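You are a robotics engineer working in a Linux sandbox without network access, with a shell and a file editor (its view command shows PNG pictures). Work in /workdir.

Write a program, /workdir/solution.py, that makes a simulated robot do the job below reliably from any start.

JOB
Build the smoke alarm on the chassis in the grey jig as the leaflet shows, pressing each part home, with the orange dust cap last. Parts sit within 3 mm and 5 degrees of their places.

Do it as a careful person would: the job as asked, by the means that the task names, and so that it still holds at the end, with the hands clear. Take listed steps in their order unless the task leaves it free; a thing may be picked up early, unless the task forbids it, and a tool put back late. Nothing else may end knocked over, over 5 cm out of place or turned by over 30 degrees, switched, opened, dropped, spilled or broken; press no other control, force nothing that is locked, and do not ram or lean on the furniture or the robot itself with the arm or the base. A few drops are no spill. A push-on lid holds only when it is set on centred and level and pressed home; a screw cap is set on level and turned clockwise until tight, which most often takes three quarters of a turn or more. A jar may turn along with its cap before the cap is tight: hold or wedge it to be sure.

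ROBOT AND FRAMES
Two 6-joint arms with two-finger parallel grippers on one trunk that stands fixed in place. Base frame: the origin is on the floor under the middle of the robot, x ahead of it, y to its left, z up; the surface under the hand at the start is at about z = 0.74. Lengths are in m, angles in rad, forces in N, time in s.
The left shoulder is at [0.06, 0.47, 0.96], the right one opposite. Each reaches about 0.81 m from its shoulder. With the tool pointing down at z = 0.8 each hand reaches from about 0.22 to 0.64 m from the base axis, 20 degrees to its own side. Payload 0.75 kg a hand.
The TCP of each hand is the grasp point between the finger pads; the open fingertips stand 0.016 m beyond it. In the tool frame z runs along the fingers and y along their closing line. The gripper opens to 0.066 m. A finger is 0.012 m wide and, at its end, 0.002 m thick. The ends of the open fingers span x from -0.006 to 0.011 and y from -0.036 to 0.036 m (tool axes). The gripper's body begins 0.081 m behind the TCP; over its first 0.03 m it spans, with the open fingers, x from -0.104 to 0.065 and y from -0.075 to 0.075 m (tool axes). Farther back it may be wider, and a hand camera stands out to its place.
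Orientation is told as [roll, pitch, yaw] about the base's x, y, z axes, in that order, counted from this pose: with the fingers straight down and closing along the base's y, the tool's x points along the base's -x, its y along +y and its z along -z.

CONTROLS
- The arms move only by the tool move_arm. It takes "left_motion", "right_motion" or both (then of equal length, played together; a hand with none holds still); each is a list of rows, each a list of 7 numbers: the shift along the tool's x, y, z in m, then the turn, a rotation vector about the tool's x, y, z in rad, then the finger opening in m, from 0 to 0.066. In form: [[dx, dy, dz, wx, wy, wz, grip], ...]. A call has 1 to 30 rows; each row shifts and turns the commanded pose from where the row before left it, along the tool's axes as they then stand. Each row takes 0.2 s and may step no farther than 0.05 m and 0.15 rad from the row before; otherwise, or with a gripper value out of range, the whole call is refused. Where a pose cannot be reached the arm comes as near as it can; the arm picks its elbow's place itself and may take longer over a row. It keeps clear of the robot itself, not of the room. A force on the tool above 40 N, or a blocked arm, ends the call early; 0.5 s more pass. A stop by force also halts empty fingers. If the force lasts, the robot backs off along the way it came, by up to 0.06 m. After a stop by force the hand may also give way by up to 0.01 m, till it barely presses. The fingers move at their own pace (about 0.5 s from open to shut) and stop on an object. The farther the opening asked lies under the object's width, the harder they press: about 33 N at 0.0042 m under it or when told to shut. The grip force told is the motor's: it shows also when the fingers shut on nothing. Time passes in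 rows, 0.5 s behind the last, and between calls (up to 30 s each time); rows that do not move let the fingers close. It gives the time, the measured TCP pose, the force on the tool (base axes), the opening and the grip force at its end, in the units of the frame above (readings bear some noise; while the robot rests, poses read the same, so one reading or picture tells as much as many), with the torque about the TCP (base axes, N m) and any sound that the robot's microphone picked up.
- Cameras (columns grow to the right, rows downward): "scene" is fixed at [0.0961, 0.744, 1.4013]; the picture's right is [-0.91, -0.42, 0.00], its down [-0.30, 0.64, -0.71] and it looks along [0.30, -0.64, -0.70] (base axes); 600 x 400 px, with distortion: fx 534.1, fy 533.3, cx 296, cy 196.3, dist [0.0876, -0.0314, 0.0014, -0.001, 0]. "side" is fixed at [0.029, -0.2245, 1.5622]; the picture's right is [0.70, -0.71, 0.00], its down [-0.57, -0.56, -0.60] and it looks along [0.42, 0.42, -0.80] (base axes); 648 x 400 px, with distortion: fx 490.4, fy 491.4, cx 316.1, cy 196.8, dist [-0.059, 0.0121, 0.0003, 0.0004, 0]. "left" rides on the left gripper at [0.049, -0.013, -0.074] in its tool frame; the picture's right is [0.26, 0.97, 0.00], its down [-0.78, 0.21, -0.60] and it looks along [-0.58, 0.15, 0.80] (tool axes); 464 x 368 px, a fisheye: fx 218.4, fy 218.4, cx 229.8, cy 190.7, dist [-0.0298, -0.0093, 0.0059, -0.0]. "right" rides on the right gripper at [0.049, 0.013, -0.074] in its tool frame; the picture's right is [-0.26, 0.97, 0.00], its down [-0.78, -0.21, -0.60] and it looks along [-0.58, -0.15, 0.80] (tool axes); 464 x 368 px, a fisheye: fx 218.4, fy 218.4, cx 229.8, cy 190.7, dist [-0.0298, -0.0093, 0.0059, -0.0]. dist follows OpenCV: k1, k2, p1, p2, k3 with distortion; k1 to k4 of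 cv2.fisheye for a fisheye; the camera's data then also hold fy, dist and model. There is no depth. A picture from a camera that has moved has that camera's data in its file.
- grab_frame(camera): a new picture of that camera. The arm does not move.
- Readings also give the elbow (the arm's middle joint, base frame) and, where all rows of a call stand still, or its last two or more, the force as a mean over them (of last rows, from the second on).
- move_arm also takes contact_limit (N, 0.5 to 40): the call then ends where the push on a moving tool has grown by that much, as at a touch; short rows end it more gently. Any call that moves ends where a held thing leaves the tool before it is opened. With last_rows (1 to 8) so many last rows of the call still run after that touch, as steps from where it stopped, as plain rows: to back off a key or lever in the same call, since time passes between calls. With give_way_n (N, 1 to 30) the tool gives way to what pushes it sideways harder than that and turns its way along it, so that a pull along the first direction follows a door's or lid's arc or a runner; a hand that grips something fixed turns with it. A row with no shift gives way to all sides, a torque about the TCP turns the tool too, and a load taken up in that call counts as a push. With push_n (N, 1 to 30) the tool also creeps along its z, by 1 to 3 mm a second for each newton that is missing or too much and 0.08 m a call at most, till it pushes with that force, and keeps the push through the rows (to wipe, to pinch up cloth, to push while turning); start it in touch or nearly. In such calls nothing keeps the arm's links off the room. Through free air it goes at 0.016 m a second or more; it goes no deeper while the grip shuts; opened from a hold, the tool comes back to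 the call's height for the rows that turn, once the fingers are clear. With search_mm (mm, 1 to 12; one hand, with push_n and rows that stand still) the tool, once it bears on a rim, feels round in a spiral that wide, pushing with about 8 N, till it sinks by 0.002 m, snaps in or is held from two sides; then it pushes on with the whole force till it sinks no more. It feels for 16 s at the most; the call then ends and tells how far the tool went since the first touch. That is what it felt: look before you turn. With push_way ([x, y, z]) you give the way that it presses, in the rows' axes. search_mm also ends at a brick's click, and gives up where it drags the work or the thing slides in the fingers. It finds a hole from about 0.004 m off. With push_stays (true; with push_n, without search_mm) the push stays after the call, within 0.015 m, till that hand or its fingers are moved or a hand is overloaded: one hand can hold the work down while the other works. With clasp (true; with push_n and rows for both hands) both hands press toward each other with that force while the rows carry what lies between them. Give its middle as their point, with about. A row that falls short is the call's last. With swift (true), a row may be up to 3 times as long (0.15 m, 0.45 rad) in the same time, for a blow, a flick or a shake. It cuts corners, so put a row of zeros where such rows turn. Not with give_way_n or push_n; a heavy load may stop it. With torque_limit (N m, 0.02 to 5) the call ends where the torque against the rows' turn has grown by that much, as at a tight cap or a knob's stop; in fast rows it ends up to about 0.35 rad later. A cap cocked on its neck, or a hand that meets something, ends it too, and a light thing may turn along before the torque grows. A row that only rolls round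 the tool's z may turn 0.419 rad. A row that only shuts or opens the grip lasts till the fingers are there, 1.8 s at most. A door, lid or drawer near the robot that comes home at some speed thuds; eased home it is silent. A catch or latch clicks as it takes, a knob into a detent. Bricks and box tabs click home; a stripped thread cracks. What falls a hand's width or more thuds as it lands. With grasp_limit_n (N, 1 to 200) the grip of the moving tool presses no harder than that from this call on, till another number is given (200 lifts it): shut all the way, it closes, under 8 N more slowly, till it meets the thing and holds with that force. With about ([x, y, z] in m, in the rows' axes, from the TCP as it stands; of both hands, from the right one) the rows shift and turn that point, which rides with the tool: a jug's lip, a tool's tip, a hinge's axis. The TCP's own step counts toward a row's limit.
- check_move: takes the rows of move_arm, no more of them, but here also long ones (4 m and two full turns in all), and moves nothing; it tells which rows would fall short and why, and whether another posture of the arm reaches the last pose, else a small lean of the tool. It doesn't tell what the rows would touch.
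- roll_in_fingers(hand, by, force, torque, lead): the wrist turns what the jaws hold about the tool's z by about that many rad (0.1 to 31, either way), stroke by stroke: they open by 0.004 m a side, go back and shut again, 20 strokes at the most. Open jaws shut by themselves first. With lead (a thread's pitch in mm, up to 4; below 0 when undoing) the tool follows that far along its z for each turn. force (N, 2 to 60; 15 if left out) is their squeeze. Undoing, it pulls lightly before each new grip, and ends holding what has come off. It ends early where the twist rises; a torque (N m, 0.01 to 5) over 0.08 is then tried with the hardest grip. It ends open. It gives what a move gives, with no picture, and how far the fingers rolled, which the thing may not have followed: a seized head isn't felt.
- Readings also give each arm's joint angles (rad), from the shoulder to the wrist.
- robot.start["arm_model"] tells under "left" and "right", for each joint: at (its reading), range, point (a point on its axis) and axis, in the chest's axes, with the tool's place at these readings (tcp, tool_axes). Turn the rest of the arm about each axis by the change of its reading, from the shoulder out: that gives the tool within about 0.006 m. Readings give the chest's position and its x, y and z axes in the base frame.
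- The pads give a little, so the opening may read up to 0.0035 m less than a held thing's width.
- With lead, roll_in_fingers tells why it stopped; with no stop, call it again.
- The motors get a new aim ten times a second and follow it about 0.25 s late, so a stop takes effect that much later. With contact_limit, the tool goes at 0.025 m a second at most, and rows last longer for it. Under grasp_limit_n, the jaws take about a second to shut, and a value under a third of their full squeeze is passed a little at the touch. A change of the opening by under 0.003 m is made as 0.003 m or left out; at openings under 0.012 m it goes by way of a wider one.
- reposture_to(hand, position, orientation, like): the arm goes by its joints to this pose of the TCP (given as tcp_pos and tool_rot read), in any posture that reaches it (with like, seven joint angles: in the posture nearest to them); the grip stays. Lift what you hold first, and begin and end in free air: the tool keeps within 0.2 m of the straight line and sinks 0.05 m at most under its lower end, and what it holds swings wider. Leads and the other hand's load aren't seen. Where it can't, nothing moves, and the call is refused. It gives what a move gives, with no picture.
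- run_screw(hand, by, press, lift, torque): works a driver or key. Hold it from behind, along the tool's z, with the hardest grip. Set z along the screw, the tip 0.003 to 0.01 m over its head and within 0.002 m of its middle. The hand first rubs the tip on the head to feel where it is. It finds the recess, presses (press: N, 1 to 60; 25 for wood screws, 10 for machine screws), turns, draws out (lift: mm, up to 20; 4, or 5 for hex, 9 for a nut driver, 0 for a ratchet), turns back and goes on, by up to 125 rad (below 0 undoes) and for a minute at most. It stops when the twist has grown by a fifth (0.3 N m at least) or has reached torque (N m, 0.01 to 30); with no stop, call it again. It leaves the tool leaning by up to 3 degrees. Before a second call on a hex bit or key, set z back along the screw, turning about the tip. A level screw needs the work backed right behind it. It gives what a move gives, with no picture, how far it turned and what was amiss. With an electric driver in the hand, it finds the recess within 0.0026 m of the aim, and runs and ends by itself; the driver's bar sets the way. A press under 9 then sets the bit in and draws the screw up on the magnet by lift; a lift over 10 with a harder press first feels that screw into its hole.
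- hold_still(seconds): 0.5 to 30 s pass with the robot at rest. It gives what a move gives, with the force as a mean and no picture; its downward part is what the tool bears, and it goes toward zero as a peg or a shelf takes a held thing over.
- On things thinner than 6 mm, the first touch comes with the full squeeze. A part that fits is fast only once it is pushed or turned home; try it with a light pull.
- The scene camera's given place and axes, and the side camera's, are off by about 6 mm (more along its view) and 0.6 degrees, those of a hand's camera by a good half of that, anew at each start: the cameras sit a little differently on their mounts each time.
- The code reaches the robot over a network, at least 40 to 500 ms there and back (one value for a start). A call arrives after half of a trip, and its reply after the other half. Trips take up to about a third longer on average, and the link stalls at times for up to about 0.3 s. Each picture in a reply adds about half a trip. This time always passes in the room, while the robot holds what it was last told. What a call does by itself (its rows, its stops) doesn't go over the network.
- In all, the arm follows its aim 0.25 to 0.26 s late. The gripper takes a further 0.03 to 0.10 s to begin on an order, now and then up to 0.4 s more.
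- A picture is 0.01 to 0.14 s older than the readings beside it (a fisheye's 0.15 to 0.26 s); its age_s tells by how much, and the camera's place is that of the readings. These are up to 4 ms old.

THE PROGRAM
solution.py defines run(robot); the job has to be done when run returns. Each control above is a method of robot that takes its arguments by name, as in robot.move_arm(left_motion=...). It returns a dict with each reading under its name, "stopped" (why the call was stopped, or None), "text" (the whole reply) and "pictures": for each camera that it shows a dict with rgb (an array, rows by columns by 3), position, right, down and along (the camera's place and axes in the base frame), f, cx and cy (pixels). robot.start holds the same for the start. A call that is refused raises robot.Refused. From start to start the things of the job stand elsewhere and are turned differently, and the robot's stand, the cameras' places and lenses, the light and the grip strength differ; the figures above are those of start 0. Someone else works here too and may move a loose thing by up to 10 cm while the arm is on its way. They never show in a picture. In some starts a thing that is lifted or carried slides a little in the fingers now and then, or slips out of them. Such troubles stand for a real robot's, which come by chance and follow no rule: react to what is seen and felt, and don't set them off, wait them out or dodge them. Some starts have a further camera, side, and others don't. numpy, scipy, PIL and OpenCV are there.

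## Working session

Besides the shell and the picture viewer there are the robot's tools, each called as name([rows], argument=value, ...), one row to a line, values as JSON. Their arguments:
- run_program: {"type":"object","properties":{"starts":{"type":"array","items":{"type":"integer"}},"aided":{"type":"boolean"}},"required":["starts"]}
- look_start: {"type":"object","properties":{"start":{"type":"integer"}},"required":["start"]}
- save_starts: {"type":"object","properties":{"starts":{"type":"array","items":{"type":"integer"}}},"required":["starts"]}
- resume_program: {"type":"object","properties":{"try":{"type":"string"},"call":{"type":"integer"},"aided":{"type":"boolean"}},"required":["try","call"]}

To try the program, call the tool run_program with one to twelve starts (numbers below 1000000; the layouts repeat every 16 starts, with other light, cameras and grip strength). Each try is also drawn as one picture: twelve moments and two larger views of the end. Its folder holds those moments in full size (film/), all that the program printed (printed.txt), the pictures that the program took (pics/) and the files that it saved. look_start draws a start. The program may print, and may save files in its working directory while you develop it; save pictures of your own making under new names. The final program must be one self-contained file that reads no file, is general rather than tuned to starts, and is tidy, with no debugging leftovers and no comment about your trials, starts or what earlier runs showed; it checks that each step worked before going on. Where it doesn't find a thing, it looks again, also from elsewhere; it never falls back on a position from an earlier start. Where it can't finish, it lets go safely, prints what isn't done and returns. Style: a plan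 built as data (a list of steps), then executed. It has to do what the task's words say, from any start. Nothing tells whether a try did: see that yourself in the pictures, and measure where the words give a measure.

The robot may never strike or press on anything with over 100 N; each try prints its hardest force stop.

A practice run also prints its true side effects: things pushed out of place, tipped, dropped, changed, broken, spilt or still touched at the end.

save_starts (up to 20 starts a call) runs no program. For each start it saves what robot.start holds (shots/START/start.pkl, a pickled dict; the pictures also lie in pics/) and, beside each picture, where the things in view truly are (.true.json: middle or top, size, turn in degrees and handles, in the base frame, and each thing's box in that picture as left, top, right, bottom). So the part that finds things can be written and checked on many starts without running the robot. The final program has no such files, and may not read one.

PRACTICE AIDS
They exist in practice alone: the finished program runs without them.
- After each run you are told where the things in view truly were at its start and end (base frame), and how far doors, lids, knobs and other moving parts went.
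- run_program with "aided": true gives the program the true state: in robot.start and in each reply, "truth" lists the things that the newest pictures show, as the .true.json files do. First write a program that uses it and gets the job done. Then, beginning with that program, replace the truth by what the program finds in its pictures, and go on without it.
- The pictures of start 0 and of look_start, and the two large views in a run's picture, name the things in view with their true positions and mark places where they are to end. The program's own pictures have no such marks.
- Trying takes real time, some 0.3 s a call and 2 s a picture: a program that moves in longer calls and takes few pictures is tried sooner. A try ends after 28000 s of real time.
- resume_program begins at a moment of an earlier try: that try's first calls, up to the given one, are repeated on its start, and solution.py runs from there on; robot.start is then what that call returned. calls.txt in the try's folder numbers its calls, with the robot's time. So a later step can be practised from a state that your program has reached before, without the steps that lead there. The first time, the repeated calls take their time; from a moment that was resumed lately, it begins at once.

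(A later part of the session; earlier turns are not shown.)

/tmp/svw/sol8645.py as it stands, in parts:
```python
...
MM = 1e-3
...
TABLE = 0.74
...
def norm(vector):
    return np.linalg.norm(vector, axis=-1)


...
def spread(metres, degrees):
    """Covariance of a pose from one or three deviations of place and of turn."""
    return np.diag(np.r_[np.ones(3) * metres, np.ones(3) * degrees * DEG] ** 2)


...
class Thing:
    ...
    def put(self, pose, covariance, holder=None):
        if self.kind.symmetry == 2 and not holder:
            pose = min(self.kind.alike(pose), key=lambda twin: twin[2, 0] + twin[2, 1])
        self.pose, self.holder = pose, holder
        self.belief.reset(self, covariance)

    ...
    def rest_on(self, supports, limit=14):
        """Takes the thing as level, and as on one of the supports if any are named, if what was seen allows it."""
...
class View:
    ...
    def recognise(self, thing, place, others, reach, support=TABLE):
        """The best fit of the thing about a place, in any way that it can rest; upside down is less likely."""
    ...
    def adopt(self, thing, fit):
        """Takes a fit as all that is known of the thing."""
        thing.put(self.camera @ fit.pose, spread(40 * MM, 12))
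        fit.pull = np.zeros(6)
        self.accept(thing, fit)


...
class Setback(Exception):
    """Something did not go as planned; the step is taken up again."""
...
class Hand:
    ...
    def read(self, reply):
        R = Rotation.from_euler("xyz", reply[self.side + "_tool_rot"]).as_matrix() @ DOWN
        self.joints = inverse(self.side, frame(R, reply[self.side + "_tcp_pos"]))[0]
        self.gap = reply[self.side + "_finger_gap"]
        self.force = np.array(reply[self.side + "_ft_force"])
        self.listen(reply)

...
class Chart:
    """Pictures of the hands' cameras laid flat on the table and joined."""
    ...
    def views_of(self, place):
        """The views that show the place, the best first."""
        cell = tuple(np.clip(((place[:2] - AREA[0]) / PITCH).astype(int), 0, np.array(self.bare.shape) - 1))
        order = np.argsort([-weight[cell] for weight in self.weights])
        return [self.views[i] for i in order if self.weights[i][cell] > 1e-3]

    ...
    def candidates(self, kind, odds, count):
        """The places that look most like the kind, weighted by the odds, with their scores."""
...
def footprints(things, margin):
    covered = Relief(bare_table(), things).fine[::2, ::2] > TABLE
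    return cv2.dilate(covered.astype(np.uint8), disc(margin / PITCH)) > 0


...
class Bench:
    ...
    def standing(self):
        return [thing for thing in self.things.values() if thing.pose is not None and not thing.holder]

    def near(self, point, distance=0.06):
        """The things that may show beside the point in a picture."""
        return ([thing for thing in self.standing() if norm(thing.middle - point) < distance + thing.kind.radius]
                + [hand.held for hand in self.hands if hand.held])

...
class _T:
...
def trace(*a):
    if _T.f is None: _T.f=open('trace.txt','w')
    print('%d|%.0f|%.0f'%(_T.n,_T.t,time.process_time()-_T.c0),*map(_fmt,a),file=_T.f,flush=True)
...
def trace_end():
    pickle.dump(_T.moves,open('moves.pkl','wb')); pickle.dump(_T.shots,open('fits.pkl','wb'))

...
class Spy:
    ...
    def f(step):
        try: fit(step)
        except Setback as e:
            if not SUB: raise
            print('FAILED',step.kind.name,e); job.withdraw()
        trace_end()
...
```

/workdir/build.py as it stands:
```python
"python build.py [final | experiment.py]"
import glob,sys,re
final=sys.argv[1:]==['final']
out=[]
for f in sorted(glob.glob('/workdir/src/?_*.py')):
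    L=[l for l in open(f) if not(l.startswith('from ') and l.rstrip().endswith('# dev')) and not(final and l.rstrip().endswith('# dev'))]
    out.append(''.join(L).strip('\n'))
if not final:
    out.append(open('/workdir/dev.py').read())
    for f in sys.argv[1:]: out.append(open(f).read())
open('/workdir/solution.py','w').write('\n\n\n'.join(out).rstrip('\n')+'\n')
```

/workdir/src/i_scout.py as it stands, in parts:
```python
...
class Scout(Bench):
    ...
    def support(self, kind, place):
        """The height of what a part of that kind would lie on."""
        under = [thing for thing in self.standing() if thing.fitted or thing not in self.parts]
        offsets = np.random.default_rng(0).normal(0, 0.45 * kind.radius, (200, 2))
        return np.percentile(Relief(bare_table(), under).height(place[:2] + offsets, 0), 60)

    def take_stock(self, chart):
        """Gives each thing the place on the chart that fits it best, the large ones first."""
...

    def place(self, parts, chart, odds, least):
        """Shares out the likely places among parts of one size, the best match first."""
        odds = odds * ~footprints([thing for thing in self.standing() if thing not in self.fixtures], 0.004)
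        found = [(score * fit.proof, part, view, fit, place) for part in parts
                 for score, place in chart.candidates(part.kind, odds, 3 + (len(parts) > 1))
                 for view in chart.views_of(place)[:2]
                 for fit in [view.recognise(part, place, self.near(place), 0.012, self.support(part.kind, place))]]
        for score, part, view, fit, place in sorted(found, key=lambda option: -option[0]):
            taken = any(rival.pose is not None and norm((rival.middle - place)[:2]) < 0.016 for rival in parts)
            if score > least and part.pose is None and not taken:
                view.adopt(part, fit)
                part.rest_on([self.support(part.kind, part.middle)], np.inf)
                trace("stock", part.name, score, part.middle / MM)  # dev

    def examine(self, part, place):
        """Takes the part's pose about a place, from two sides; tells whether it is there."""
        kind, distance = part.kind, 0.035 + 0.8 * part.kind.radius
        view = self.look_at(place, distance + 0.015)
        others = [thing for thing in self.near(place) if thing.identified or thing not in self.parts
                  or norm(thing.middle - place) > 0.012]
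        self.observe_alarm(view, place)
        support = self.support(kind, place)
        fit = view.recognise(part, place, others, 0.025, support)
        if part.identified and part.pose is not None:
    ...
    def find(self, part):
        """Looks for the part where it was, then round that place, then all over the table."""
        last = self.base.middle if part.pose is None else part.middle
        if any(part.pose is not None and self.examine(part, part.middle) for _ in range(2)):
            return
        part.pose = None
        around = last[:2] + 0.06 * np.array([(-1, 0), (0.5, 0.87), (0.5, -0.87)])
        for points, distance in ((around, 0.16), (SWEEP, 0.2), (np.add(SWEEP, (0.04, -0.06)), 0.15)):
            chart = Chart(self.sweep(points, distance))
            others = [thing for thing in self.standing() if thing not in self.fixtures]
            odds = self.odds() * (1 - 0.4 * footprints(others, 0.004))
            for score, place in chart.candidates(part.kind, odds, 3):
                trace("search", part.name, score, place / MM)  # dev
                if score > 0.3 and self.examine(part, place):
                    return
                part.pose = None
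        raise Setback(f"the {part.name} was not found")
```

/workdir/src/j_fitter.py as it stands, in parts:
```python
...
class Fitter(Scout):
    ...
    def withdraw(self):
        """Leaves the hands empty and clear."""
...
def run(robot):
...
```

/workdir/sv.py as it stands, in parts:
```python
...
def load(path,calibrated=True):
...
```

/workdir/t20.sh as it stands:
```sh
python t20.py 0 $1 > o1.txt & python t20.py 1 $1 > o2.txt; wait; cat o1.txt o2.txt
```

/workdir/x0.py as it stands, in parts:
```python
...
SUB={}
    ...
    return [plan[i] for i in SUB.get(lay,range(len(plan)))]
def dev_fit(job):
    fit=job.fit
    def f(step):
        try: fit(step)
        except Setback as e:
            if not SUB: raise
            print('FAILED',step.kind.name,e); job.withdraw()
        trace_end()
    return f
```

```bash
cd /workdir && cat > t51.py <<'E'
from sv import *
path=sys.argv[1]
job,views,ex,D=load(path); job.base.put(D['base'],spread(.0003,.1))
def place(parts,chart,odds,least,old=job.place):
    if any(w in p.name for p in parts for w in sys.argv[2:]):
        o2 = odds * ~footprints([t for t in job.standing() if t not in job.fixtures], 0.004)
        for part in parts:
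            for score,pl in chart.candidates(part.kind,o2,6):
                print(part.name,(pl[:2]*1e3).round(),'%.2f'%score,'sup %.0f'%((job.support(part.kind,pl)-TABLE)*1e3),['%.2f e%.2f c%.2f o%.2f h%.2f'%(f.proof,f.edges,f.colour,f.outline,f.hue) for v in chart.views_of(pl)[:2] for f in [v.recognise(part,pl,job.near(pl),.012,job.support(part.kind,pl))]])
    old(parts,chart,odds,least)
job.place=place; C=Chart(views); job.take_stock(C)
im=np.clip(np.exp(C.image)-25,0,255).astype(np.uint8)[30:330,::-1][::-1]; cv2.imwrite('v/%s.png'%path,cv2.resize(im[:,:,::-1],None,fx=2,fy=2,interpolation=cv2.INTER_CUBIC))
E
python t51.py 022_start24 horn > o1.txt & python t51.py 022_start29 plunger > o2.txt; wait; cat o1.txt o2.txt; python -c "
import cv2,numpy as np; cv2.imwrite('v/a.png',np.vstack([cv2.imread('v/022_start24.png'),cv2.imread('v/022_start29.png')]))"
```

```text
yellow sensor [ 331. -133.] 0.91 sup 0 ['0.76 e0.96 c0.99 o0.84 h0.96', '0.61 e0.88 c0.88 o0.81 h0.98']
yellow sensor [ 303. -205.] 0.88 sup 0 ['0.75 e0.93 c0.92 o0.87 h1.00']
yellow sensor [557. 301.] 0.49 sup 0 ['0.26 e0.89 c0.74 o0.42 h0.93', '0.13 e0.67 c0.67 o0.31 h0.96']
yellow sensor [605. 291.] 0.43 sup 0 ['0.19 e0.90 c0.59 o0.52 h0.69', '0.43 e0.94 c0.95 o0.50 h0.96']
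yellow sensor [561. 317.] 0.40 sup 0 ['0.26 e0.74 c0.69 o0.54 h0.93', '0.04 e0.70 c0.26 o0.30 h0.74']
yellow sensor [635. 285.] 0.39 sup 0 ['0.18 e0.91 c0.61 o0.51 h0.64', '0.52 e0.93 c0.94 o0.62 h0.96']
blue emitter [389. -31.] 0.90 sup 0 ['0.73 e0.96 c0.96 o0.95 h0.84', '0.74 e0.95 c0.95 o0.95 h0.86']
blue emitter [561. 287.] 0.44 sup 0 ['0.03 e0.77 c0.36 o0.56 h0.20', '0.10 e0.91 c0.49 o0.88 h0.26']
blue emitter [595. 283.] 0.42 sup 0 ['0.06 e0.92 c0.65 o0.71 h0.14', '0.02 e0.65 c0.25 o0.43 h0.23']
blue emitter [573. 315.] 0.41 sup 0 ['0.06 e0.71 c0.45 o0.64 h0.30', '0.00 e0.57 c0.05 o0.32 h0.00']
blue emitter [405. -89.] 0.40 sup 0 ['0.06 e0.92 c0.40 o0.88 h0.17', '0.13 e0.98 c0.39 o0.89 h0.40']
blue emitter [429.  87.] 0.40 sup 0 ['0.01 e0.78 c0.06 o0.22 h0.63', '0.01 e0.34 c0.19 o0.38 h0.29']
horn [ 331. -133.] 0.90 sup 0 ['0.72 e0.96 c0.94 o0.81 h0.98', '0.72 e0.95 c0.94 o0.82 h0.98']
horn [ 303. -205.] 0.86 sup 0 ['0.45 e0.75 c0.82 o0.76 h0.95']
horn [557. 305.] 0.43 sup 0 ['0.18 e0.55 c0.78 o0.44 h0.94', '0.11 e0.51 c0.71 o0.32 h0.95']
horn [605. 291.] 0.36 sup 0 ['0.35 e0.82 c0.74 o0.75 h0.77', '0.38 e0.88 c0.93 o0.49 h0.94']
horn [635. 285.] 0.34 sup 0 ['0.15 e0.96 c0.56 o0.66 h0.43', '0.35 e0.86 c0.91 o0.48 h0.94']
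horn [549. 291.] 0.33 sup 0 ['0.28 e0.81 c0.82 o0.45 h0.94', '0.23 e0.54 c0.81 o0.54 h0.98']
test plunger [417. 305.] 0.56 sup 0 ['0.51 e0.88 c0.92 o0.83 h0.76', '0.36 e0.83 c0.78 o0.63 h0.86']
test plunger [543. 477.] 0.52 sup 0 ['0.59 e0.92 c0.92 o0.74 h0.94', '0.55 e0.78 c0.91 o0.78 h0.99']
test plunger [475. 481.] 0.51 sup 0 ['0.44 e0.91 c0.88 o0.61 h0.91', '0.39 e0.96 c0.88 o0.56 h0.84']
test plunger [441. 227.] 0.51 sup 0 ['0.93 e0.99 c0.99 o0.96 h0.99', '0.93 e0.99 c0.99 o0.96 h0.99']
test plunger [627. -59.] 0.47 sup 0 ['0.03 e0.29 c0.22 o0.42 h0.95', '0.04 e0.35 c0.36 o0.36 h0.96']
test plunger [491. 473.] 0.45 sup 0 ['0.40 e0.96 c0.89 o0.57 h0.83', '0.48 e0.83 c0.87 o0.68 h0.97']
```

View /workdir/v/a.png

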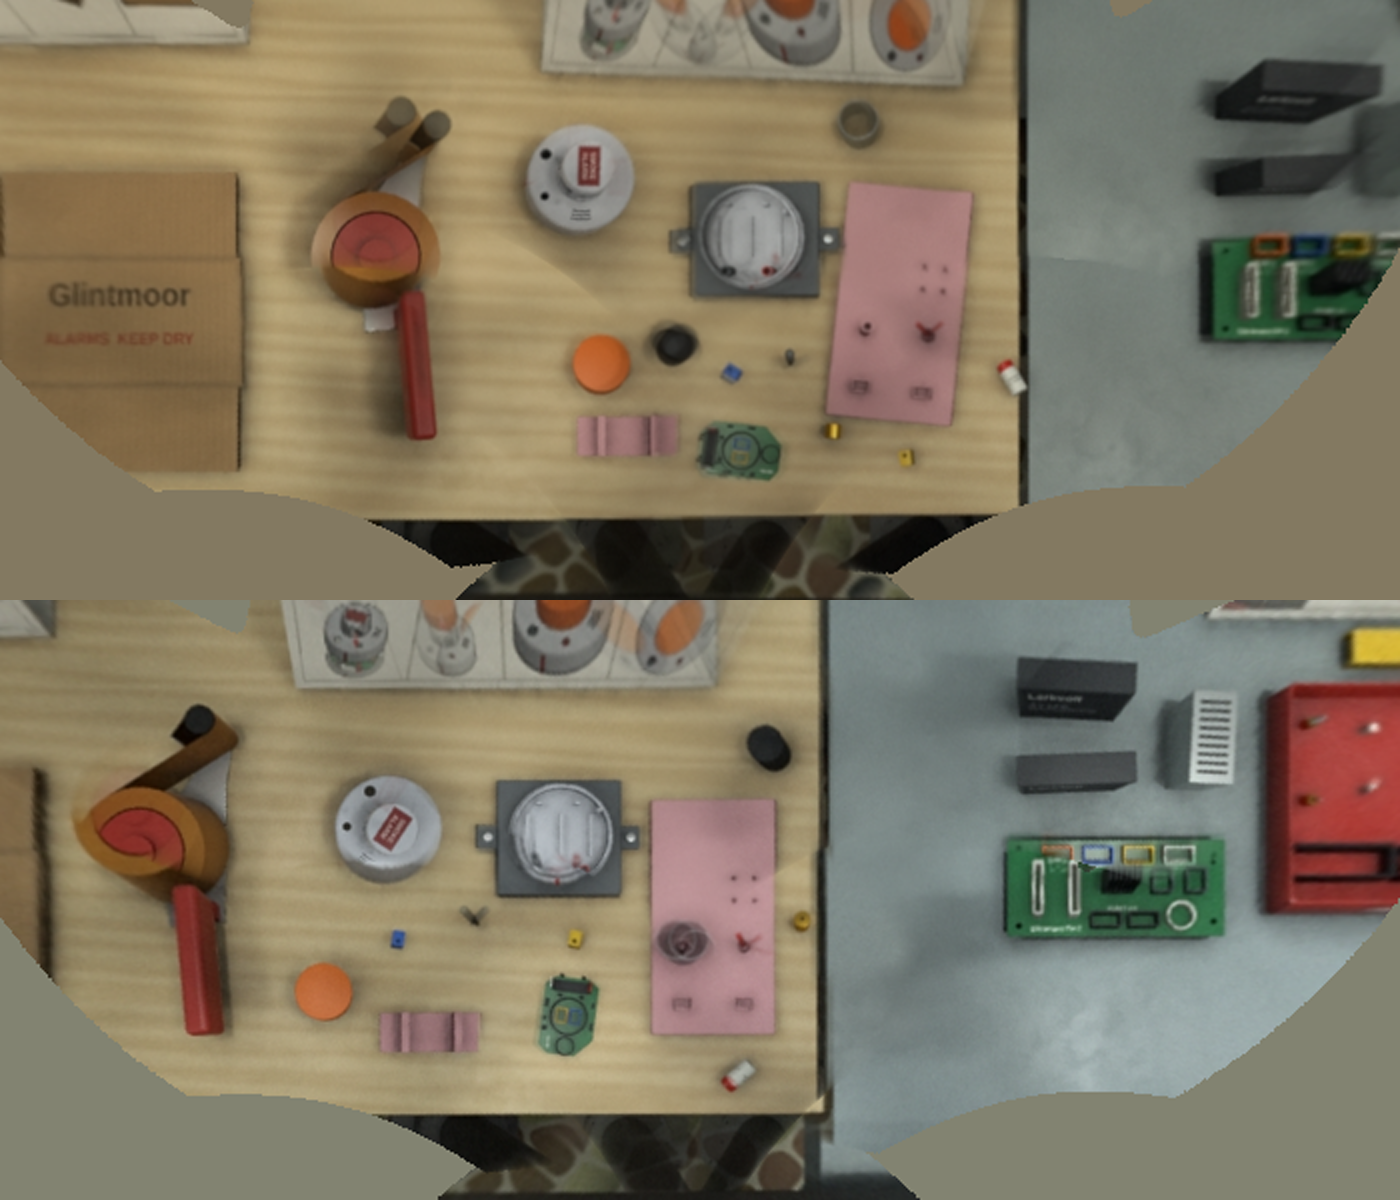

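```bash
cd /workdir && python - <<'E'
S='src/i_scout.py'
s=open(S).read()
a=s.index("    def place(self"); b=s.index("    def examine(self")
s=s[:a]+'''    def place(self, parts, chart, odds, least):
        """Shares out the likely places among parts of one size so that they match best together."""
        odds = odds * ~footprints([thing for thing in self.standing() if thing not in self.fixtures], 0.004)

        def sightings(part):
            yield 0, None, None, None
            for score, place in chart.candidates(part.kind, odds, 6 if part.kind.slender else 3):
                for view in chart.views_of(place)[:2]:
                    fit = view.recognise(part, place, self.near(place), 0.012, self.support(part.kind, place))
                    if score * fit.proof > least:
                        yield score * fit.proof, place, view, fit

        def worth(choice):
            pairs = itertools.combinations([place for score, place, _, _ in choice if score], 2)
            return all(norm(a - b) > 0.016 for a, b in pairs) * sum(sighting[0] for sighting in choice)

        for part, (score, _, view, fit) in zip(parts, max(itertools.product(*map(sightings, parts)), key=worth)):
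            if score:
                view.adopt(part, fit)
                part.rest_on([self.support(part.kind, part.middle)], np.inf)
                trace("stock", part.name, score, part.middle / MM)  # dev

'''+s[b:]
s=s.replace("for score, place in chart.candidates(part.kind, odds, 3):\n                trace(\"search\"","for score, place in chart.candidates(part.kind, odds, 4):\n                trace(\"search\"")
open(S,'w').write(s)
s=open('x0.py').read()
a=s.index("def dev_fit")
s=s[:a]+'''class Cap(BaseException): pass
def dev_fit(job):
    fit=job.fit; adv=job.advance; n0=[0]
    def advance(step):
        if _T.n>650 or _T.n-n0[0]>170: raise Cap()
        adv(step)
    job.advance=advance
    def f(step):
        n0[0]=_T.n; t0=_T.t
        try:
            try: fit(step)
            except Cap: raise Setback('dev cap')
        except Setback as e:
            trace_end()
            if not SUB: raise
            print('FAILED',step.kind.name,e); job.withdraw()
        print('%s %d/%.0f'%(step.kind.name.split()[-1][:4],_T.n-n0[0],_T.t-t0),end='; ')
        trace_end()
    return f
'''
open('x0.py','w').write(s)
E
bash t20.sh 022 2>&1 | cut -c1-220; python build.py x0.py; python -c "import solution"
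```

```text
start20 edge 259 hold 1/-1 rest 5/-179 boar 10 sens 1 emit 1 cell 1 horn 2 cham 5 scre 1 pipe 2 plun 3 cove 5 cap 4 56s
start24 edge 255 hold 2/0 rest 2/-179 boar 6 sens 4 emit 4 cell 4 horn 5 cham 3 scre 3 pipe 3 plun 16 cove 4 cap 2 47s
start21 edge 205 hold 3/0 rest NONE boar 15 sens 4 emit 1 cell 1 horn 3 cham 4 scre 3 pipe 2 plun 3 cove 4 cap 3 47s
start29 edge 261 hold 2/0 rest 1/-180 boar 2 sens 1 emit 2 cell 1 horn 1 cham 3 scre 1 pipe 1 plun 1 cove 1 cap 2 46s
```

```bash
cd /workdir && python - <<'E'
import resource,subprocess
subprocess.run(['python','t51.py','022_start24','zzz'])
print(resource.getrusage(resource.RUSAGE_CHILDREN).ru_maxrss/1024)
E
nproc; ps aux --sort=-rss | head -4 | cut -c1-150
```

```text
276.171875
2
USER       PID %CPU %MEM    VSZ   RSS TTY      STAT START   TIME COMMAND
root         1  0.5  0.3  67416 14272 ?        S<Ll Dec26   3:20 /process_api --firecracker-init --addr 0.0.0.0:2024 --max-ws-buffer-size 32768 --bloc
agent      447  0.0  0.1   6072  5032 ?        Ss   Dec26   0:01 bash /dev/fd/3
```

run_program(starts=[32,33,34,35,36,37,38,39,40,41], aided=true)

```text
start 32: the program ran to its end; ended at 798 s after 319 calls; force stops 0; side effects: none; picture: runs/026_start32/film.png
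truly, at the start (base frame, m): insect screen middle [0.487, -0.067, 0.755], turned -20.0 degrees; test plunger middle [0.561, 0.25, 0.756], turned -94.0 degrees; red light pipe middle [0.418, -0.073, 0.761], turned 90.0 degrees; small circuit board middle [0.339, 0.327, 0.761], turned -125.0 degrees; blue light emitter middle [0.64, 0.128, 0.744], turned -4.0 degrees; yellow light sensor middle [0.617, 0.016, 0.744], turned -122.0 degrees; lithium cell middle [0.413, 0.134, 0.748], turned 162.0 degrees; brass horn middle [0.352, 0.065, 0.747], turned 142.0 degrees; smoke chamber middle [0.319, 0.134, 0.753], turned -5.0 degrees; alarm cover middle [0.559, 0.332, 0.764], turned -91.0 degrees; orange dust cap middle [0.451, 0.286, 0.75], turned -119.0 degrees; pink parts holder middle [0.448, -0.042, 0.747], turned -90.0 degrees; red tape gun middle [0.474, 0.512, 0.769], turned 5.0 degrees; pink board rest middle [0.316, 0.306, 0.747], turned -94.0 degrees; alarm chassis middle [0.52, 0.14, 0.758], turned -90.0 degrees; alarm leaflet middle [0.771, 0.139, 0.873], turned -89.0 degrees
truly, at the end (base frame, m): insect screen middle [0.487, -0.067, 0.755], turned -20.0 degrees; test plunger middle [0.561, 0.25, 0.756], turned -94.0 degrees; red light pipe middle [0.418, -0.073, 0.761], turned 90.0 degrees; small circuit board middle [0.52, 0.141, 0.767], turned -90.0 degrees; blue light emitter middle [0.64, 0.128, 0.744], turned -4.0 degrees; yellow light sensor middle [0.617, 0.016, 0.744], turned -122.0 degrees; lithium cell middle [0.413, 0.134, 0.748], turned 162.0 degrees; brass horn middle [0.352, 0.065, 0.747], turned 142.0 degrees; smoke chamber middle [0.319, 0.134, 0.753], turned -5.0 degrees; alarm cover middle [0.559, 0.332, 0.764], turned -91.0 degrees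; orange dust cap middle [0.451, 0.286, 0.75], turned -119.0 degrees; pink board rest middle [0.316, 0.306, 0.747], turned -94.0 degrees; main circuit board middle [0.465, -0.415, 0.769], turned -90.0 degrees; dark board rest middle [0.465, -0.415, 0.747], turned -90.0 degrees; red tape gun middle [0.474, 0.512, 0.769], turned 5.0 degrees; standby battery middle [0.575, -0.37, 0.771], turned -88.0 degrees
truly, parts that move: brown shipping carton right bottom flap turns from 90 (shut) to 0 (open) degrees: -0 at the start, -0 to -0 on the way, -0 at the end
boar 29/178; Stopped, because no hand can take the yellow sensor. Not fitted: yellow sensor, blue emitter, cell, horn, smoke chamber, insect screen, light pipe, test plunger, cover, dust cap

start 33: the program ran to its end; ended at 1564 s after 1274 calls; force stops 0; side effects: none; picture: runs/026_start33/film.png
truly, at the start (base frame, m): insect screen middle [0.451, -0.083, 0.755], turned -74.0 degrees; test plunger middle [0.358, 0.116, 0.756], turned 150.0 degrees; red light pipe middle [0.363, -0.104, 0.761], turned 93.0 degrees; small circuit board middle [0.349, -0.043, 0.762], turned -154.0 degrees; blue light emitter middle [0.274, -0.004, 0.746], turned -14.0 degrees; yellow light sensor middle [0.414, -0.142, 0.744], turned -172.0 degrees; lithium cell middle [0.572, -0.053, 0.748], turned 172.0 degrees; brass horn middle [0.353, 0.148, 0.747], turned -163.0 degrees; smoke chamber middle [0.473, -0.013, 0.759], turned -103.0 degrees; alarm cover middle [0.501, 0.235, 0.764], turned -118.0 degrees; orange dust cap middle [0.349, 0.227, 0.75], turned 94.0 degrees; pink board rest middle [0.275, 0.22, 0.747], turned -90.0 degrees; pink parts holder middle [0.392, -0.072, 0.747],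 turned -87.0 degrees; alarm chassis middle [0.47, 0.09, 0.758], turned -90.0 degrees; red tape gun middle [0.423, 0.462, 0.769], turned 5.0 degrees; alarm leaflet middle [0.707, 0.173, 0.873], turned -93.0 degrees
truly, at the end (base frame, m): insect screen middle [0.45, -0.083, 0.755], turned -75.0 degrees; test plunger middle [0.358, 0.116, 0.756], turned 150.0 degrees; red light pipe middle [0.362, -0.104, 0.761], turned 93.0 degrees; small circuit board middle [0.47, 0.09, 0.767], turned -90.0 degrees; blue light emitter middle [0.477, 0.09, 0.77], turned 90.0 degrees; yellow light sensor middle [0.464, 0.09, 0.77], turned -91.0 degrees; lithium cell middle [0.47, 0.12, 0.771], turned -90.0 degrees; brass horn middle [0.47, 0.059, 0.769], turned -95.0 degrees; smoke chamber middle [0.365, 0.005, 0.757], turned 178.0 degrees; alarm cover middle [0.501, 0.235, 0.764], turned -118.0 degrees; orange dust cap middle [0.349, 0.227, 0.75], turned 94.0 degrees; main circuit board middle [0.415, -0.465, 0.769], turned -90.0 degrees; red tape gun middle [0.423, 0.462, 0.769], turned 5.0 degrees; dark board rest middle [0.415, -0.465, 0.747], turned -90.0 degrees; standby battery middle [0.525, -0.42, 0.771], turned -88.0 degrees; pink board rest middle [0.275, 0.22, 0.747], turned -90.0 degrees
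truly, parts that move: brown shipping carton right bottom flap turns from 90 (shut) to 0 (open) degrees: -0 at the start, -0 to -0 on the way, -0 at the end; brown shipping carton right wall turns from 90 (shut) to 0 (open) degrees: 2 at the start, 2 to 2 on the way, 2 at the end
boar 25/147; sens 44/249; emit 41/218; cell 32/161; horn 27/87; Stopped, because the smoke chamber cannot go in as it is held. Not fitted: smoke chamber, insect screen, light pipe, test plunger, cover, dust cap

start 34: the program ran to its end; ended at 507 s after 279 calls; force stops 0; side effects: none; picture: runs/026_start34/film.png
truly, at the start (base frame, m): insect screen middle [0.321, -0.105, 0.755], turned -165.0 degrees; test plunger middle [0.6, -0.211, 0.756], turned -39.0 degrees; red light pipe middle [0.351, -0.184, 0.761], turned 87.0 degrees; small circuit board middle [0.348, 0.013, 0.747], turned 161.0 degrees; blue light emitter middle [0.403, -0.221, 0.749], turned -12.0 degrees; yellow light sensor middle [0.601, 0.069, 0.744], turned -77.0 degrees; lithium cell middle [0.585, -0.072, 0.748], turned -30.0 degrees; brass horn middle [0.595, -0.145, 0.747], turned -63.0 degrees; smoke chamber middle [0.272, -0.161, 0.759], turned 160.0 degrees; alarm cover middle [0.454, 0.165, 0.764], turned -171.0 degrees; orange dust cap middle [0.345, 0.149, 0.75], turned 109.0 degrees; pink board rest middle [0.275, 0.12, 0.747], turned -90.0 degrees; alarm chassis middle [0.47, -0.01, 0.758], turned -90.0 degrees; pink parts holder middle [0.382, -0.154, 0.747], turned -93.0 degrees; red tape gun middle [0.424, 0.362, 0.769], turned 5.0 degrees; alarm leaflet middle [0.732, 0.021, 0.873], turned -93.0 degrees
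truly, at the end (base frame, m): insect screen middle [0.321, -0.105, 0.755], turned -165.0 degrees; test plunger middle [0.6, -0.211, 0.756], turned -39.0 degrees; red light pipe middle [0.351, -0.184, 0.761], turned 87.0 degrees; small circuit board middle [0.469, -0.01, 0.767], turned -90.0 degrees; blue light emitter middle [0.403, -0.221, 0.749], turned -12.0 degrees; yellow light sensor middle [0.624, 0.073, 0.744], turned 157.0 degrees; lithium cell middle [0.585, -0.072, 0.748], turned -30.0 degrees; brass horn middle [0.595, -0.145, 0.747], turned -63.0 degrees; smoke chamber middle [0.272, -0.161, 0.759], turned 160.0 degrees; alarm cover middle [0.454, 0.165, 0.764], turned -171.0 degrees; orange dust cap middle [0.345, 0.149, 0.75], turned 109.0 degrees; red tape gun middle [0.424, 0.362, 0.769], turned 5.0 degrees; main circuit board middle [0.415, -0.565, 0.769], turned -90.0 degrees; dark board rest middle [0.415, -0.565, 0.747], turned -90.0 degrees; standby battery middle [0.525, -0.52, 0.771], turned -88.0 degrees; brown shipping carton right bottom flap middle [0.288, 0.59, 0.745], turned to -0.0 degrees (shut 90.0, open 0.0)
truly, parts that move: brown shipping carton right bottom flap turns from 90 (shut) to 0 (open) degrees: -0 at the start, -0 to -0 on the way, -0 at the end; brown shipping carton right wall turns from 90 (shut) to 0 (open) degrees: 2 at the start, 2 to 2 on the way, 2 at the end; brown shipping carton back bottom flap turns from 90 (shut) to 0 (open) degrees: 0 at the start, 0 to 0 on the way, 0 at the end; brown shipping carton right top flap turns from 90 (shut) to 0 (open) degrees: -0 at the start, -0 to -0 on the way, -0 at the end
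boar 32/214; Stopped, because the yellow sensor cannot go in as it is held. Not fitted: yellow sensor, blue emitter, cell, horn, smoke chamber, insect screen, light pipe, test plunger, cover, dust cap

start 35: the program ran to its end; ended at 1905 s after 1528 calls; force stops 0; side effects: none; picture: runs/026_start35/film.png
truly, at the start (base frame, m): insect screen middle [0.377, -0.003, 0.755], turned 108.0 degrees; test plunger middle [0.616, -0.084, 0.756], turned 58.0 degrees; red light pipe middle [0.41, -0.046, 0.761], turned 90.0 degrees; small circuit board middle [0.596, 0.382, 0.747], turned -22.0 degrees; blue light emitter middle [0.3, -0.07, 0.744], turned -42.0 degrees; yellow light sensor middle [0.5, 0.001, 0.75], turned 12.0 degrees; lithium cell middle [0.374, -0.092, 0.751], turned 136.0 degrees; brass horn middle [0.635, 0.151, 0.747], turned -180.0 degrees; smoke chamber middle [0.445, -0.041, 0.759], turned 83.0 degrees; alarm cover middle [0.464, 0.299, 0.764], turned 81.0 degrees; orange dust cap middle [0.326, 0.162, 0.75], turned -92.0 degrees; pink board rest middle [0.325, 0.27, 0.747], turned -90.0 degrees; alarm chassis middle [0.52, 0.14, 0.758], turned -90.0 degrees; pink parts holder middle [0.44, -0.015, 0.747], turned -90.0 degrees
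truly, at the end (base frame, m): insect screen middle [0.521, 0.14, 0.774], turned 100.0 degrees; test plunger middle [0.486, 0.159, 0.773], turned 112.0 degrees; red light pipe middle [0.487, 0.12, 0.772], turned 112.0 degrees; small circuit board middle [0.52, 0.14, 0.767], turned -90.0 degrees; yellow light sensor middle [0.514, 0.139, 0.77], turned -90.0 degrees; lithium cell middle [0.521, 0.17, 0.771], turned 88.0 degrees; brass horn middle [0.52, 0.109, 0.769], turned 148.0 degrees; smoke chamber middle [0.52, 0.14, 0.775], turned 69.0 degrees; alarm cover middle [0.52, 0.14, 0.782], turned -90.0 degrees; orange dust cap middle [0.52, 0.14, 0.798], turned -71.0 degrees; main circuit board middle [0.465, -0.415, 0.769], turned -90.0 degrees; pink board rest middle [0.325, 0.27, 0.747], turned -90.0 degrees; dark board rest middle [0.465, -0.415, 0.747], turned -90.0 degrees; red tape gun middle [0.474, 0.512, 0.769], turned 5.0 degrees; standby battery middle [0.575, -0.37, 0.771], turned -88.0 degrees; power supply middle [0.605, -0.49, 0.763], turned -93.0 degrees
truly, parts that move: brown shipping carton right bottom flap turns from 90 (shut) to 0 (open) degrees: -0 at the start, -0 to -0 on the way, -0 at the end
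boar 45/201; sens 47/293; emit 41/206; cell 36/165; horn 35/156; cham 45/165; scre 26/91; pipe 29/100; plun 36/173; cove 33/146; cap 22/84;

start 36: the program ran to its end; ended at 2707 s after 1719 calls; force stops 0; side effects: none; picture: runs/026_start36/film.png
truly, at the start (base frame, m): insect screen middle [0.611, -0.17, 0.749], turned -157.0 degrees; test plunger middle [0.395, 0.201, 0.756], turned -142.0 degrees; red light pipe middle [0.41, -0.246, 0.761], turned 90.0 degrees; small circuit board middle [0.343, 0.007, 0.755], turned -76.0 degrees; blue light emitter middle [0.309, -0.1, 0.744], turned 30.0 degrees; yellow light sensor middle [0.409, -0.127, 0.744], turned 142.0 degrees; lithium cell middle [0.543, -0.232, 0.754], turned -13.0 degrees; brass horn middle [0.553, 0.058, 0.747], turned 96.0 degrees; smoke chamber middle [0.604, 0.15, 0.753], turned 23.0 degrees; alarm cover middle [0.505, 0.164, 0.764], turned -89.0 degrees; orange dust cap middle [0.442, 0.051, 0.75], turned 82.0 degrees; pink parts holder middle [0.44, -0.215, 0.747], turned -90.0 degrees; pink board rest middle [0.329, 0.068, 0.747], turned -86.0 degrees; alarm chassis middle [0.52, -0.06, 0.758], turned -90.0 degrees; standby battery middle [0.575, -0.57, 0.771], turned -88.0 degrees; red tape gun middle [0.474, 0.312, 0.769], turned 5.0 degrees
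truly, at the end (base frame, m): insect screen middle [0.521, -0.059, 0.774], turned -128.0 degrees; test plunger middle [0.487, -0.04, 0.773], turned 87.0 degrees; small circuit board middle [0.52, -0.059, 0.767], turned -90.0 degrees; blue light emitter middle [0.527, -0.06, 0.77], turned 89.0 degrees; yellow light sensor middle [0.514, -0.06, 0.77], turned -91.0 degrees; lithium cell middle [0.52, -0.029, 0.771], turned -91.0 degrees; smoke chamber middle [0.52, -0.06, 0.775], turned -14.0 degrees; alarm cover middle [0.52, -0.06, 0.782], turned -94.0 degrees; orange dust cap middle [0.52, -0.06, 0.798], turned 67.0 degrees; red tape gun middle [0.474, 0.312, 0.769], turned 5.0 degrees; pink parts holder middle [0.439, -0.215, 0.747], turned -90.0 degrees; main circuit board middle [0.465, -0.615, 0.769], turned -90.0 degrees; dark board rest middle [0.465, -0.615, 0.747], turned -90.0 degrees; brown shipping carton right top flap middle [0.542, 0.54, 0.745], turned to -0.0 degrees (shut 90.0, open 0.0); standby battery middle [0.575, -0.57, 0.771], turned -88.0 degrees; brown shipping carton back top flap middle [0.546, 0.575, 0.752], turned to 0.0 degrees (shut 90.0, open 0.0)
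truly, parts that move: brown shipping carton right bottom flap turns from 90 (shut) to 0 (open) degrees: -0 at the start, -0 to -0 on the way, -0 at the end; brown shipping carton back bottom flap turns from 90 (shut) to 0 (open) degrees: 0 at the start, 0 to 0 on the way, 0 at the end; brown shipping carton right wall turns from 90 (shut) to 0 (open) degrees: 2 at the start, 2 to 2 on the way, 2 at the end; brown shipping carton back wall turns from 90 (shut) to 0 (open) degrees: 178 at the start, 178 to 178 on the way, 178 at the end; brown shipping carton right top flap turns from 90 (shut) to 0 (open) degrees: -0 at the start, -0 to -0 on the way, -0 at the end; brown shipping carton back top flap turns from 90 (shut) to 0 (open) degrees: 0 at the start, 0 to 0 on the way, 0 at the end
boar 35/224; sens 83/492; emit 46/272; cell 45/308; horn 34/197; cham 40/237; scre 33/148; pipe 32/141; plun 32/155; cove 32/224; cap 31/177;

start 37: the program ran to its end; ended at 2740 s after 1969 calls; force stops 0; side effects: none; picture: runs/026_start37/film.png
truly, at the start (base frame, m): insect screen middle [0.444, -0.149, 0.749], turned -123.0 degrees; test plunger middle [0.391, -0.067, 0.762], turned -104.0 degrees; red light pipe middle [0.36, -0.096, 0.761], turned 90.0 degrees; small circuit board middle [0.282, 0.258, 0.761], turned -109.0 degrees; blue light emitter middle [0.561, 0.027, 0.744], turned 20.0 degrees; yellow light sensor middle [0.374, 0.186, 0.744], turned 36.0 degrees; lithium cell middle [0.35, 0.061, 0.748], turned -17.0 degrees; brass horn middle [0.326, -0.008, 0.753], turned 7.0 degrees; smoke chamber middle [0.277, -0.109, 0.759], turned -5.0 degrees; alarm cover middle [0.475, 0.271, 0.764], turned 28.0 degrees; orange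 dust cap middle [0.288, 0.119, 0.75], turned 2.0 degrees; alarm chassis middle [0.47, 0.09, 0.758], turned -90.0 degrees; pink board rest middle [0.282, 0.257, 0.747], turned -109.0 degrees; pink parts holder middle [0.39, -0.065, 0.747], turned -90.0 degrees; alarm leaflet middle [0.721, 0.213, 0.873], turned -83.0 degrees
truly, at the end (base frame, m): insect screen middle [0.472, 0.086, 0.779], turned 53.0 degrees; test plunger middle [0.436, 0.073, 0.778], turned -28.0 degrees; red light pipe middle [0.465, 0.048, 0.777], turned 156.0 degrees; small circuit board middle [0.472, 0.086, 0.772], turned -43.0 degrees; blue light emitter middle [0.478, 0.091, 0.774], turned 138.0 degrees; yellow light sensor middle [0.468, 0.081, 0.774], turned -43.0 degrees; lithium cell middle [0.451, 0.106, 0.776], turned -43.0 degrees; brass horn middle [0.495, 0.065, 0.774], turned 68.0 degrees; smoke chamber middle [0.473, 0.086, 0.779], turned 65.0 degrees; alarm cover middle [0.473, 0.086, 0.786], turned -40.0 degrees; orange dust cap middle [0.473, 0.086, 0.803], turned 22.0 degrees; red tape gun middle [0.424, 0.462, 0.769], turned 5.0 degrees; main circuit board middle [0.415, -0.465, 0.769], turned -90.0 degrees; dark board rest middle [0.415, -0.465, 0.747], turned -90.0 degrees; pink board rest middle [0.282, 0.257, 0.747], turned -109.0 degrees; standby battery middle [0.525, -0.42, 0.771], turned -88.0 degrees
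truly, parts that move: brown shipping carton right bottom flap turns from 90 (shut) to 0 (open) degrees: -0 at the start, -0 to -0 on the way, -0 at the end; brown shipping carton right wall turns from 90 (shut) to 0 (open) degrees: 2 at the start, 2 to 2 on the way, 2 at the end
boar 33/186; sens 44/258; emit 44/246; cell 25/98; horn 27/120; cham 24/111; scre 33/132; pipe 34/132; plun 31/119; cove 32/149; Stopped, because it took too many moves. Not fitted: dust cap

start 38: the program ran to its end; ended at 742 s after 474 calls; force stops 0; side effects: none; picture: runs/026_start38/film.png
truly, at the start (base frame, m): insect screen middle [0.546, -0.111, 0.749], turned 131.0 degrees; test plunger middle [0.494, -0.108, 0.762], turned 148.0 degrees; red light pipe middle [0.36, -0.096, 0.761], turned 90.0 degrees; small circuit board middle [0.324, 0.024, 0.751], turned -12.0 degrees; blue light emitter middle [0.55, -0.008, 0.744], turned 28.0 degrees; yellow light sensor middle [0.457, -0.04, 0.75], turned 164.0 degrees; lithium cell middle [0.471, 0.001, 0.755], turned 0.0 degrees; brass horn middle [0.359, 0.107, 0.747], turned -12.0 degrees; smoke chamber middle [0.435, -0.155, 0.753], turned -5.0 degrees; alarm cover middle [0.423, 0.304, 0.764], turned -82.0 degrees; orange dust cap middle [0.373, 0.182, 0.75], turned -171.0 degrees; standby battery middle [0.525, -0.42, 0.771], turned -88.0 degrees; main circuit board middle [0.415, -0.465, 0.769], turned -90.0 degrees; alarm chassis middle [0.47, 0.09, 0.758], turned -90.0 degrees; pink parts holder middle [0.39, -0.065, 0.747], turned -90.0 degrees; pink board rest middle [0.275, 0.22, 0.747], turned -90.0 degrees
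truly, at the end (base frame, m): insect screen middle [0.546, -0.111, 0.749], turned 131.0 degrees; test plunger middle [0.494, -0.108, 0.762], turned 148.0 degrees; red light pipe middle [0.36, -0.096, 0.761], turned 90.0 degrees; small circuit board middle [0.47, 0.091, 0.767], turned -91.0 degrees; blue light emitter middle [0.516, 0.008, 0.744], turned 89.0 degrees; yellow light sensor middle [0.463, 0.09, 0.77], turned -91.0 degrees; lithium cell middle [0.471, 0.001, 0.755], turned 0.0 degrees; brass horn middle [0.359, 0.107, 0.747], turned -12.0 degrees; smoke chamber middle [0.435, -0.155, 0.753], turned -5.0 degrees; alarm cover middle [0.423, 0.304, 0.764], turned -82.0 degrees; orange dust cap middle [0.373, 0.182, 0.75], turned -171.0 degrees; main circuit board middle [0.415, -0.465, 0.769], turned -90.0 degrees; red tape gun middle [0.424, 0.462, 0.769], turned 5.0 degrees; dark board rest middle [0.415, -0.465, 0.747], turned -90.0 degrees; standby battery middle [0.525, -0.42, 0.771], turned -88.0 degrees; pink board rest middle [0.275, 0.22, 0.747], turned -90.0 degrees
truly, parts that move: brown shipping carton right bottom flap turns from 90 (shut) to 0 (open) degrees: -0 at the start, -0 to -0 on the way, -0 at the end
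boar 27/176; sens 53/342; Stopped, because the blue emitter cannot go in as it is held. Not fitted: blue emitter, cell, horn, smoke chamber, insect screen, light pipe, test plunger, cover, dust cap

start 39: the program ran to its end; ended at 2527 s after 1590 calls; force stops 0; side effects: sh gun was pushed out of place; picture: runs/026_start39/film.png
truly, at the start (base frame, m): insect screen middle [0.343, 0.081, 0.749], turned 36.0 degrees; test plunger middle [0.473, -0.089, 0.756], turned 177.0 degrees; red light pipe middle [0.303, -0.106, 0.761], turned 90.0 degrees; small circuit board middle [0.292, 0.177, 0.758], turned 157.0 degrees; blue light emitter middle [0.281, 0.054, 0.744], turned 106.0 degrees; yellow light sensor middle [0.51, -0.018, 0.744], turned 96.0 degrees; lithium cell middle [0.289, -0.074, 0.754], turned -77.0 degrees; brass horn middle [0.567, 0.133, 0.747], turned 129.0 degrees; smoke chamber middle [0.36, -0.115, 0.759], turned -123.0 degrees; alarm cover middle [0.52, 0.26, 0.764], turned -66.0 degrees; orange dust cap middle [0.384, 0.332, 0.75], turned -53.0 degrees; pink parts holder middle [0.332, -0.075, 0.747], turned -90.0 degrees; pink board rest middle [0.261, 0.206, 0.747], turned -53.0 degrees; alarm chassis middle [0.47, 0.09, 0.758], turned -90.0 degrees; standby battery middle [0.525, -0.42, 0.771], turned -88.0 degrees; main circuit board middle [0.415, -0.465, 0.769], turned -90.0 degrees
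truly, at the end (base frame, m): insect screen middle [0.471, 0.089, 0.774], turned 57.0 degrees; test plunger middle [0.473, -0.089, 0.756], turned 177.0 degrees; red light pipe middle [0.436, 0.07, 0.772], turned 112.0 degrees; small circuit board middle [0.47, 0.09, 0.767], turned -91.0 degrees; blue light emitter middle [0.477, 0.09, 0.77], turned 89.0 degrees; yellow light sensor middle [0.463, 0.09, 0.77], turned 87.0 degrees; lithium cell middle [0.47, 0.12, 0.772], turned -92.0 degrees; brass horn middle [0.47, 0.059, 0.769], turned 121.0 degrees; smoke chamber middle [0.47, 0.09, 0.775], turned -133.0 degrees; alarm cover middle [0.52, 0.26, 0.764], turned -66.0 degrees; orange dust cap middle [0.384, 0.332, 0.75], turned -53.0 degrees; red tape gun middle [0.404, 0.459, 0.769], turned -30.0 degrees; main circuit board middle [0.415, -0.465, 0.769], turned -90.0 degrees; dark board rest middle [0.415, -0.465, 0.747], turned -90.0 degrees; standby battery middle [0.525, -0.42, 0.771], turned -88.0 degrees; pink board rest middle [0.261, 0.206, 0.747], turned -53.0 degrees
truly, parts that move: brown shipping carton right bottom flap turns from 90 (shut) to 0 (open) degrees: -0 at the start, -0 to -0 on the way, -0 at the end; brown shipping carton right top flap turns from 90 (shut) to 0 (open) degrees: -0 at the start, -0 to -0 on the way, -0 at the end; brown shipping carton back top flap turns from 90 (shut) to 0 (open) degrees: 0 at the start, 0 to 0 on the way, 0 at the end; brown shipping carton right wall turns from 90 (shut) to 0 (open) degrees: 2 at the start, 2 to 2 on the way, 2 at the end
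boar 25/174; sens 45/289; emit 45/266; cell 27/114; horn 30/123; cham 29/144; scre 29/122; pipe 62/277; Stopped, because the fingers missed the test plunger. Not fitted: test plunger, cover, dust cap

start 40: the program ran to its end; ended at 2468 s after 1656 calls; force stops 0; side effects: none; picture: runs/026_start40/film.png
truly, at the start (base frame, m): insect screen middle [0.632, -0.163, 0.749], turned 74.0 degrees; test plunger middle [0.397, -0.093, 0.756], turned -58.0 degrees; red light pipe middle [0.422, -0.23, 0.761], turned 84.0 degrees; small circuit board middle [0.307, -0.042, 0.747], turned -97.0 degrees; blue light emitter middle [0.387, -0.035, 0.744], turned 148.0 degrees; yellow light sensor middle [0.299, -0.206, 0.744], turned 99.0 degrees; lithium cell middle [0.38, -0.313, 0.748], turned 89.0 degrees; brass horn middle [0.326, -0.136, 0.748], turned 85.0 degrees; smoke chamber middle [0.414, 0.022, 0.753], turned 180.0 degrees; alarm cover middle [0.577, 0.119, 0.764], turned 178.0 degrees; orange dust cap middle [0.395, 0.096, 0.75], turned -74.0 degrees; pink board rest middle [0.325, 0.07, 0.747], turned -90.0 degrees; pink parts holder middle [0.455, -0.202, 0.747], turned -96.0 degrees; alarm chassis middle [0.52, -0.06, 0.758], turned -90.0 degrees; red tape gun middle [0.474, 0.312, 0.769], turned 5.0 degrees
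truly, at the end (base frame, m): insect screen middle [0.632, -0.163, 0.749], turned 74.0 degrees; test plunger middle [0.397, -0.093, 0.756], turned -58.0 degrees; red light pipe middle [0.422, -0.23, 0.761], turned 84.0 degrees; small circuit board middle [0.52, -0.059, 0.767], turned -90.0 degrees; blue light emitter middle [0.527, -0.059, 0.77], turned 89.0 degrees; yellow light sensor middle [0.484, -0.059, 0.761], turned 88.0 degrees; lithium cell middle [0.52, -0.029, 0.771], turned 91.0 degrees; brass horn middle [0.521, -0.09, 0.769], turned 54.0 degrees; smoke chamber middle [0.285, -0.078, 0.753], turned 125.0 degrees; alarm cover middle [0.577, 0.119, 0.764], turned 178.0 degrees; orange dust cap middle [0.395, 0.096, 0.75], turned -74.0 degrees; brown shipping carton right bottom flap middle [0.338, 0.54, 0.745], turned to -0.0 degrees (shut 90.0, open 0.0); red tape gun middle [0.474, 0.312, 0.769], turned 5.0 degrees; brown shipping carton back bottom flap middle [0.334, 0.575, 0.752], turned to 0.0 degrees (shut 90.0, open 0.0); brown shipping carton right wall middle [0.44, 0.54, 0.745], turned to 2.0 degrees (shut 90.0, open 0.0); brown shipping carton back wall middle [0.44, 0.575, 0.752], turned to 178.0 degrees (shut 90.0, open 0.0)
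truly, parts that move: brown shipping carton right bottom flap turns from 90 (shut) to 0 (open) degrees: -0 at the start, -0 to -0 on the way, -0 at the end; brown shipping carton back bottom flap turns from 90 (shut) to 0 (open) degrees: 0 at the start, 0 to 0 on the way, 0 at the end; brown shipping carton right wall turns from 90 (shut) to 0 (open) degrees: 2 at the start, 2 to 2 on the way, 2 at the end; brown shipping carton back wall turns from 90 (shut) to 0 (open) degrees: 178 at the start, 178 to 178 on the way, 178 at the end; brown shipping carton back top flap turns from 90 (shut) to 0 (open) degrees: 0 at the start, 0 to 0 on the way, 0 at the end; brown shipping carton right top flap turns from 90 (shut) to 0 (open) degrees: -0 at the start, -0 to -0 on the way, -0 at the end
boar 27/182; sens 45/279; emit 72/381; cell 27/114; horn 103/660; Stopped, because dev cap. Not fitted: smoke chamber, insect screen, light pipe, test plunger, cover, dust cap

start 41: the program ran to its end; ended at 2021 s after 1669 calls; force stops 0; side effects: none; picture: runs/026_start41/film.png
truly, at the start (base frame, m): insect screen middle [0.358, -0.296, 0.752], turned 130.0 degrees; test plunger middle [0.426, 0.066, 0.756], turned -115.0 degrees; red light pipe middle [0.41, -0.246, 0.761], turned 90.0 degrees; small circuit board middle [0.346, -0.025, 0.747], turned 162.0 degrees; blue light emitter middle [0.372, -0.126, 0.744], turned 142.0 degrees; yellow light sensor middle [0.429, -0.307, 0.744], turned -55.0 degrees; lithium cell middle [0.685, -0.217, 0.748], turned 77.0 degrees; brass horn middle [0.329, -0.19, 0.753], turned 12.0 degrees; smoke chamber middle [0.288, -0.134, 0.753], turned 174.0 degrees; alarm cover middle [0.522, 0.134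, 0.764], turned 64.0 degrees; orange dust cap middle [0.338, 0.19, 0.75], turned -178.0 degrees; pink board rest middle [0.325, 0.07, 0.747], turned -90.0 degrees; alarm chassis middle [0.52, -0.06, 0.758], turned -90.0 degrees; pink parts holder middle [0.44, -0.215, 0.747], turned -90.0 degrees; red tape gun middle [0.474, 0.312, 0.769], turned 5.0 degrees; main circuit board middle [0.465, -0.615, 0.769], turned -90.0 degrees
truly, at the end (base frame, m): insect screen middle [0.52, -0.061, 0.774], turned -66.0 degrees; test plunger middle [0.486, -0.041, 0.773], turned -132.0 degrees; red light pipe middle [0.486, -0.08, 0.772], turned 130.0 degrees; small circuit board middle [0.52, -0.06, 0.767], turned -90.0 degrees; blue light emitter middle [0.527, -0.061, 0.77], turned 88.0 degrees; yellow light sensor middle [0.513, -0.06, 0.77], turned 88.0 degrees; lithium cell middle [0.52, -0.03, 0.771], turned -90.0 degrees; smoke chamber middle [0.52, -0.06, 0.775], turned -174.0 degrees; alarm cover middle [0.52, -0.06, 0.782], turned -91.0 degrees; orange dust cap middle [0.52, -0.06, 0.798], turned 4.0 degrees; brown shipping carton right bottom flap middle [0.338, 0.54, 0.745], turned to -0.0 degrees (shut 90.0, open 0.0); red tape gun middle [0.474, 0.312, 0.769], turned 5.0 degrees; brown shipping carton back bottom flap middle [0.334, 0.575, 0.752], turned to 0.0 degrees (shut 90.0, open 0.0); brown shipping carton right wall middle [0.44, 0.54, 0.745], turned to 2.0 degrees (shut 90.0, open 0.0); brown shipping carton back wall middle [0.44, 0.575, 0.752], turned to 178.0 degrees (shut 90.0, open 0.0); pink parts holder middle [0.44, -0.215, 0.747], turned -90.0 degrees
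truly, parts that move: brown shipping carton right bottom flap turns from 90 (shut) to 0 (open) degrees: -0 at the start, -0 to -0 on the way, -0 at the end; brown shipping carton back bottom flap turns from 90 (shut) to 0 (open) degrees: 0 at the start, 0 to 0 on the way, 0 at the end; brown shipping carton right wall turns from 90 (shut) to 0 (open) degrees: 2 at the start, 2 to 2 on the way, 2 at the end; brown shipping carton back wall turns from 90 (shut) to 0 (open) degrees: 178 at the start, 178 to 178 on the way, 178 at the end; brown shipping carton right top flap turns from 90 (shut) to 0 (open) degrees: -0 at the start, -0 to -0 on the way, -0 at the end; brown shipping carton back top flap turns from 90 (shut) to 0 (open) degrees: 0 at the start, 0 to 0 on the way, 0 at the end
boar 27/173; sens 48/228; emit 41/192; cell 38/159; horn 31/114; cham 125/372; scre 29/110; pipe 32/107; plun 31/101; cove 41/232; cap 29/126;
```

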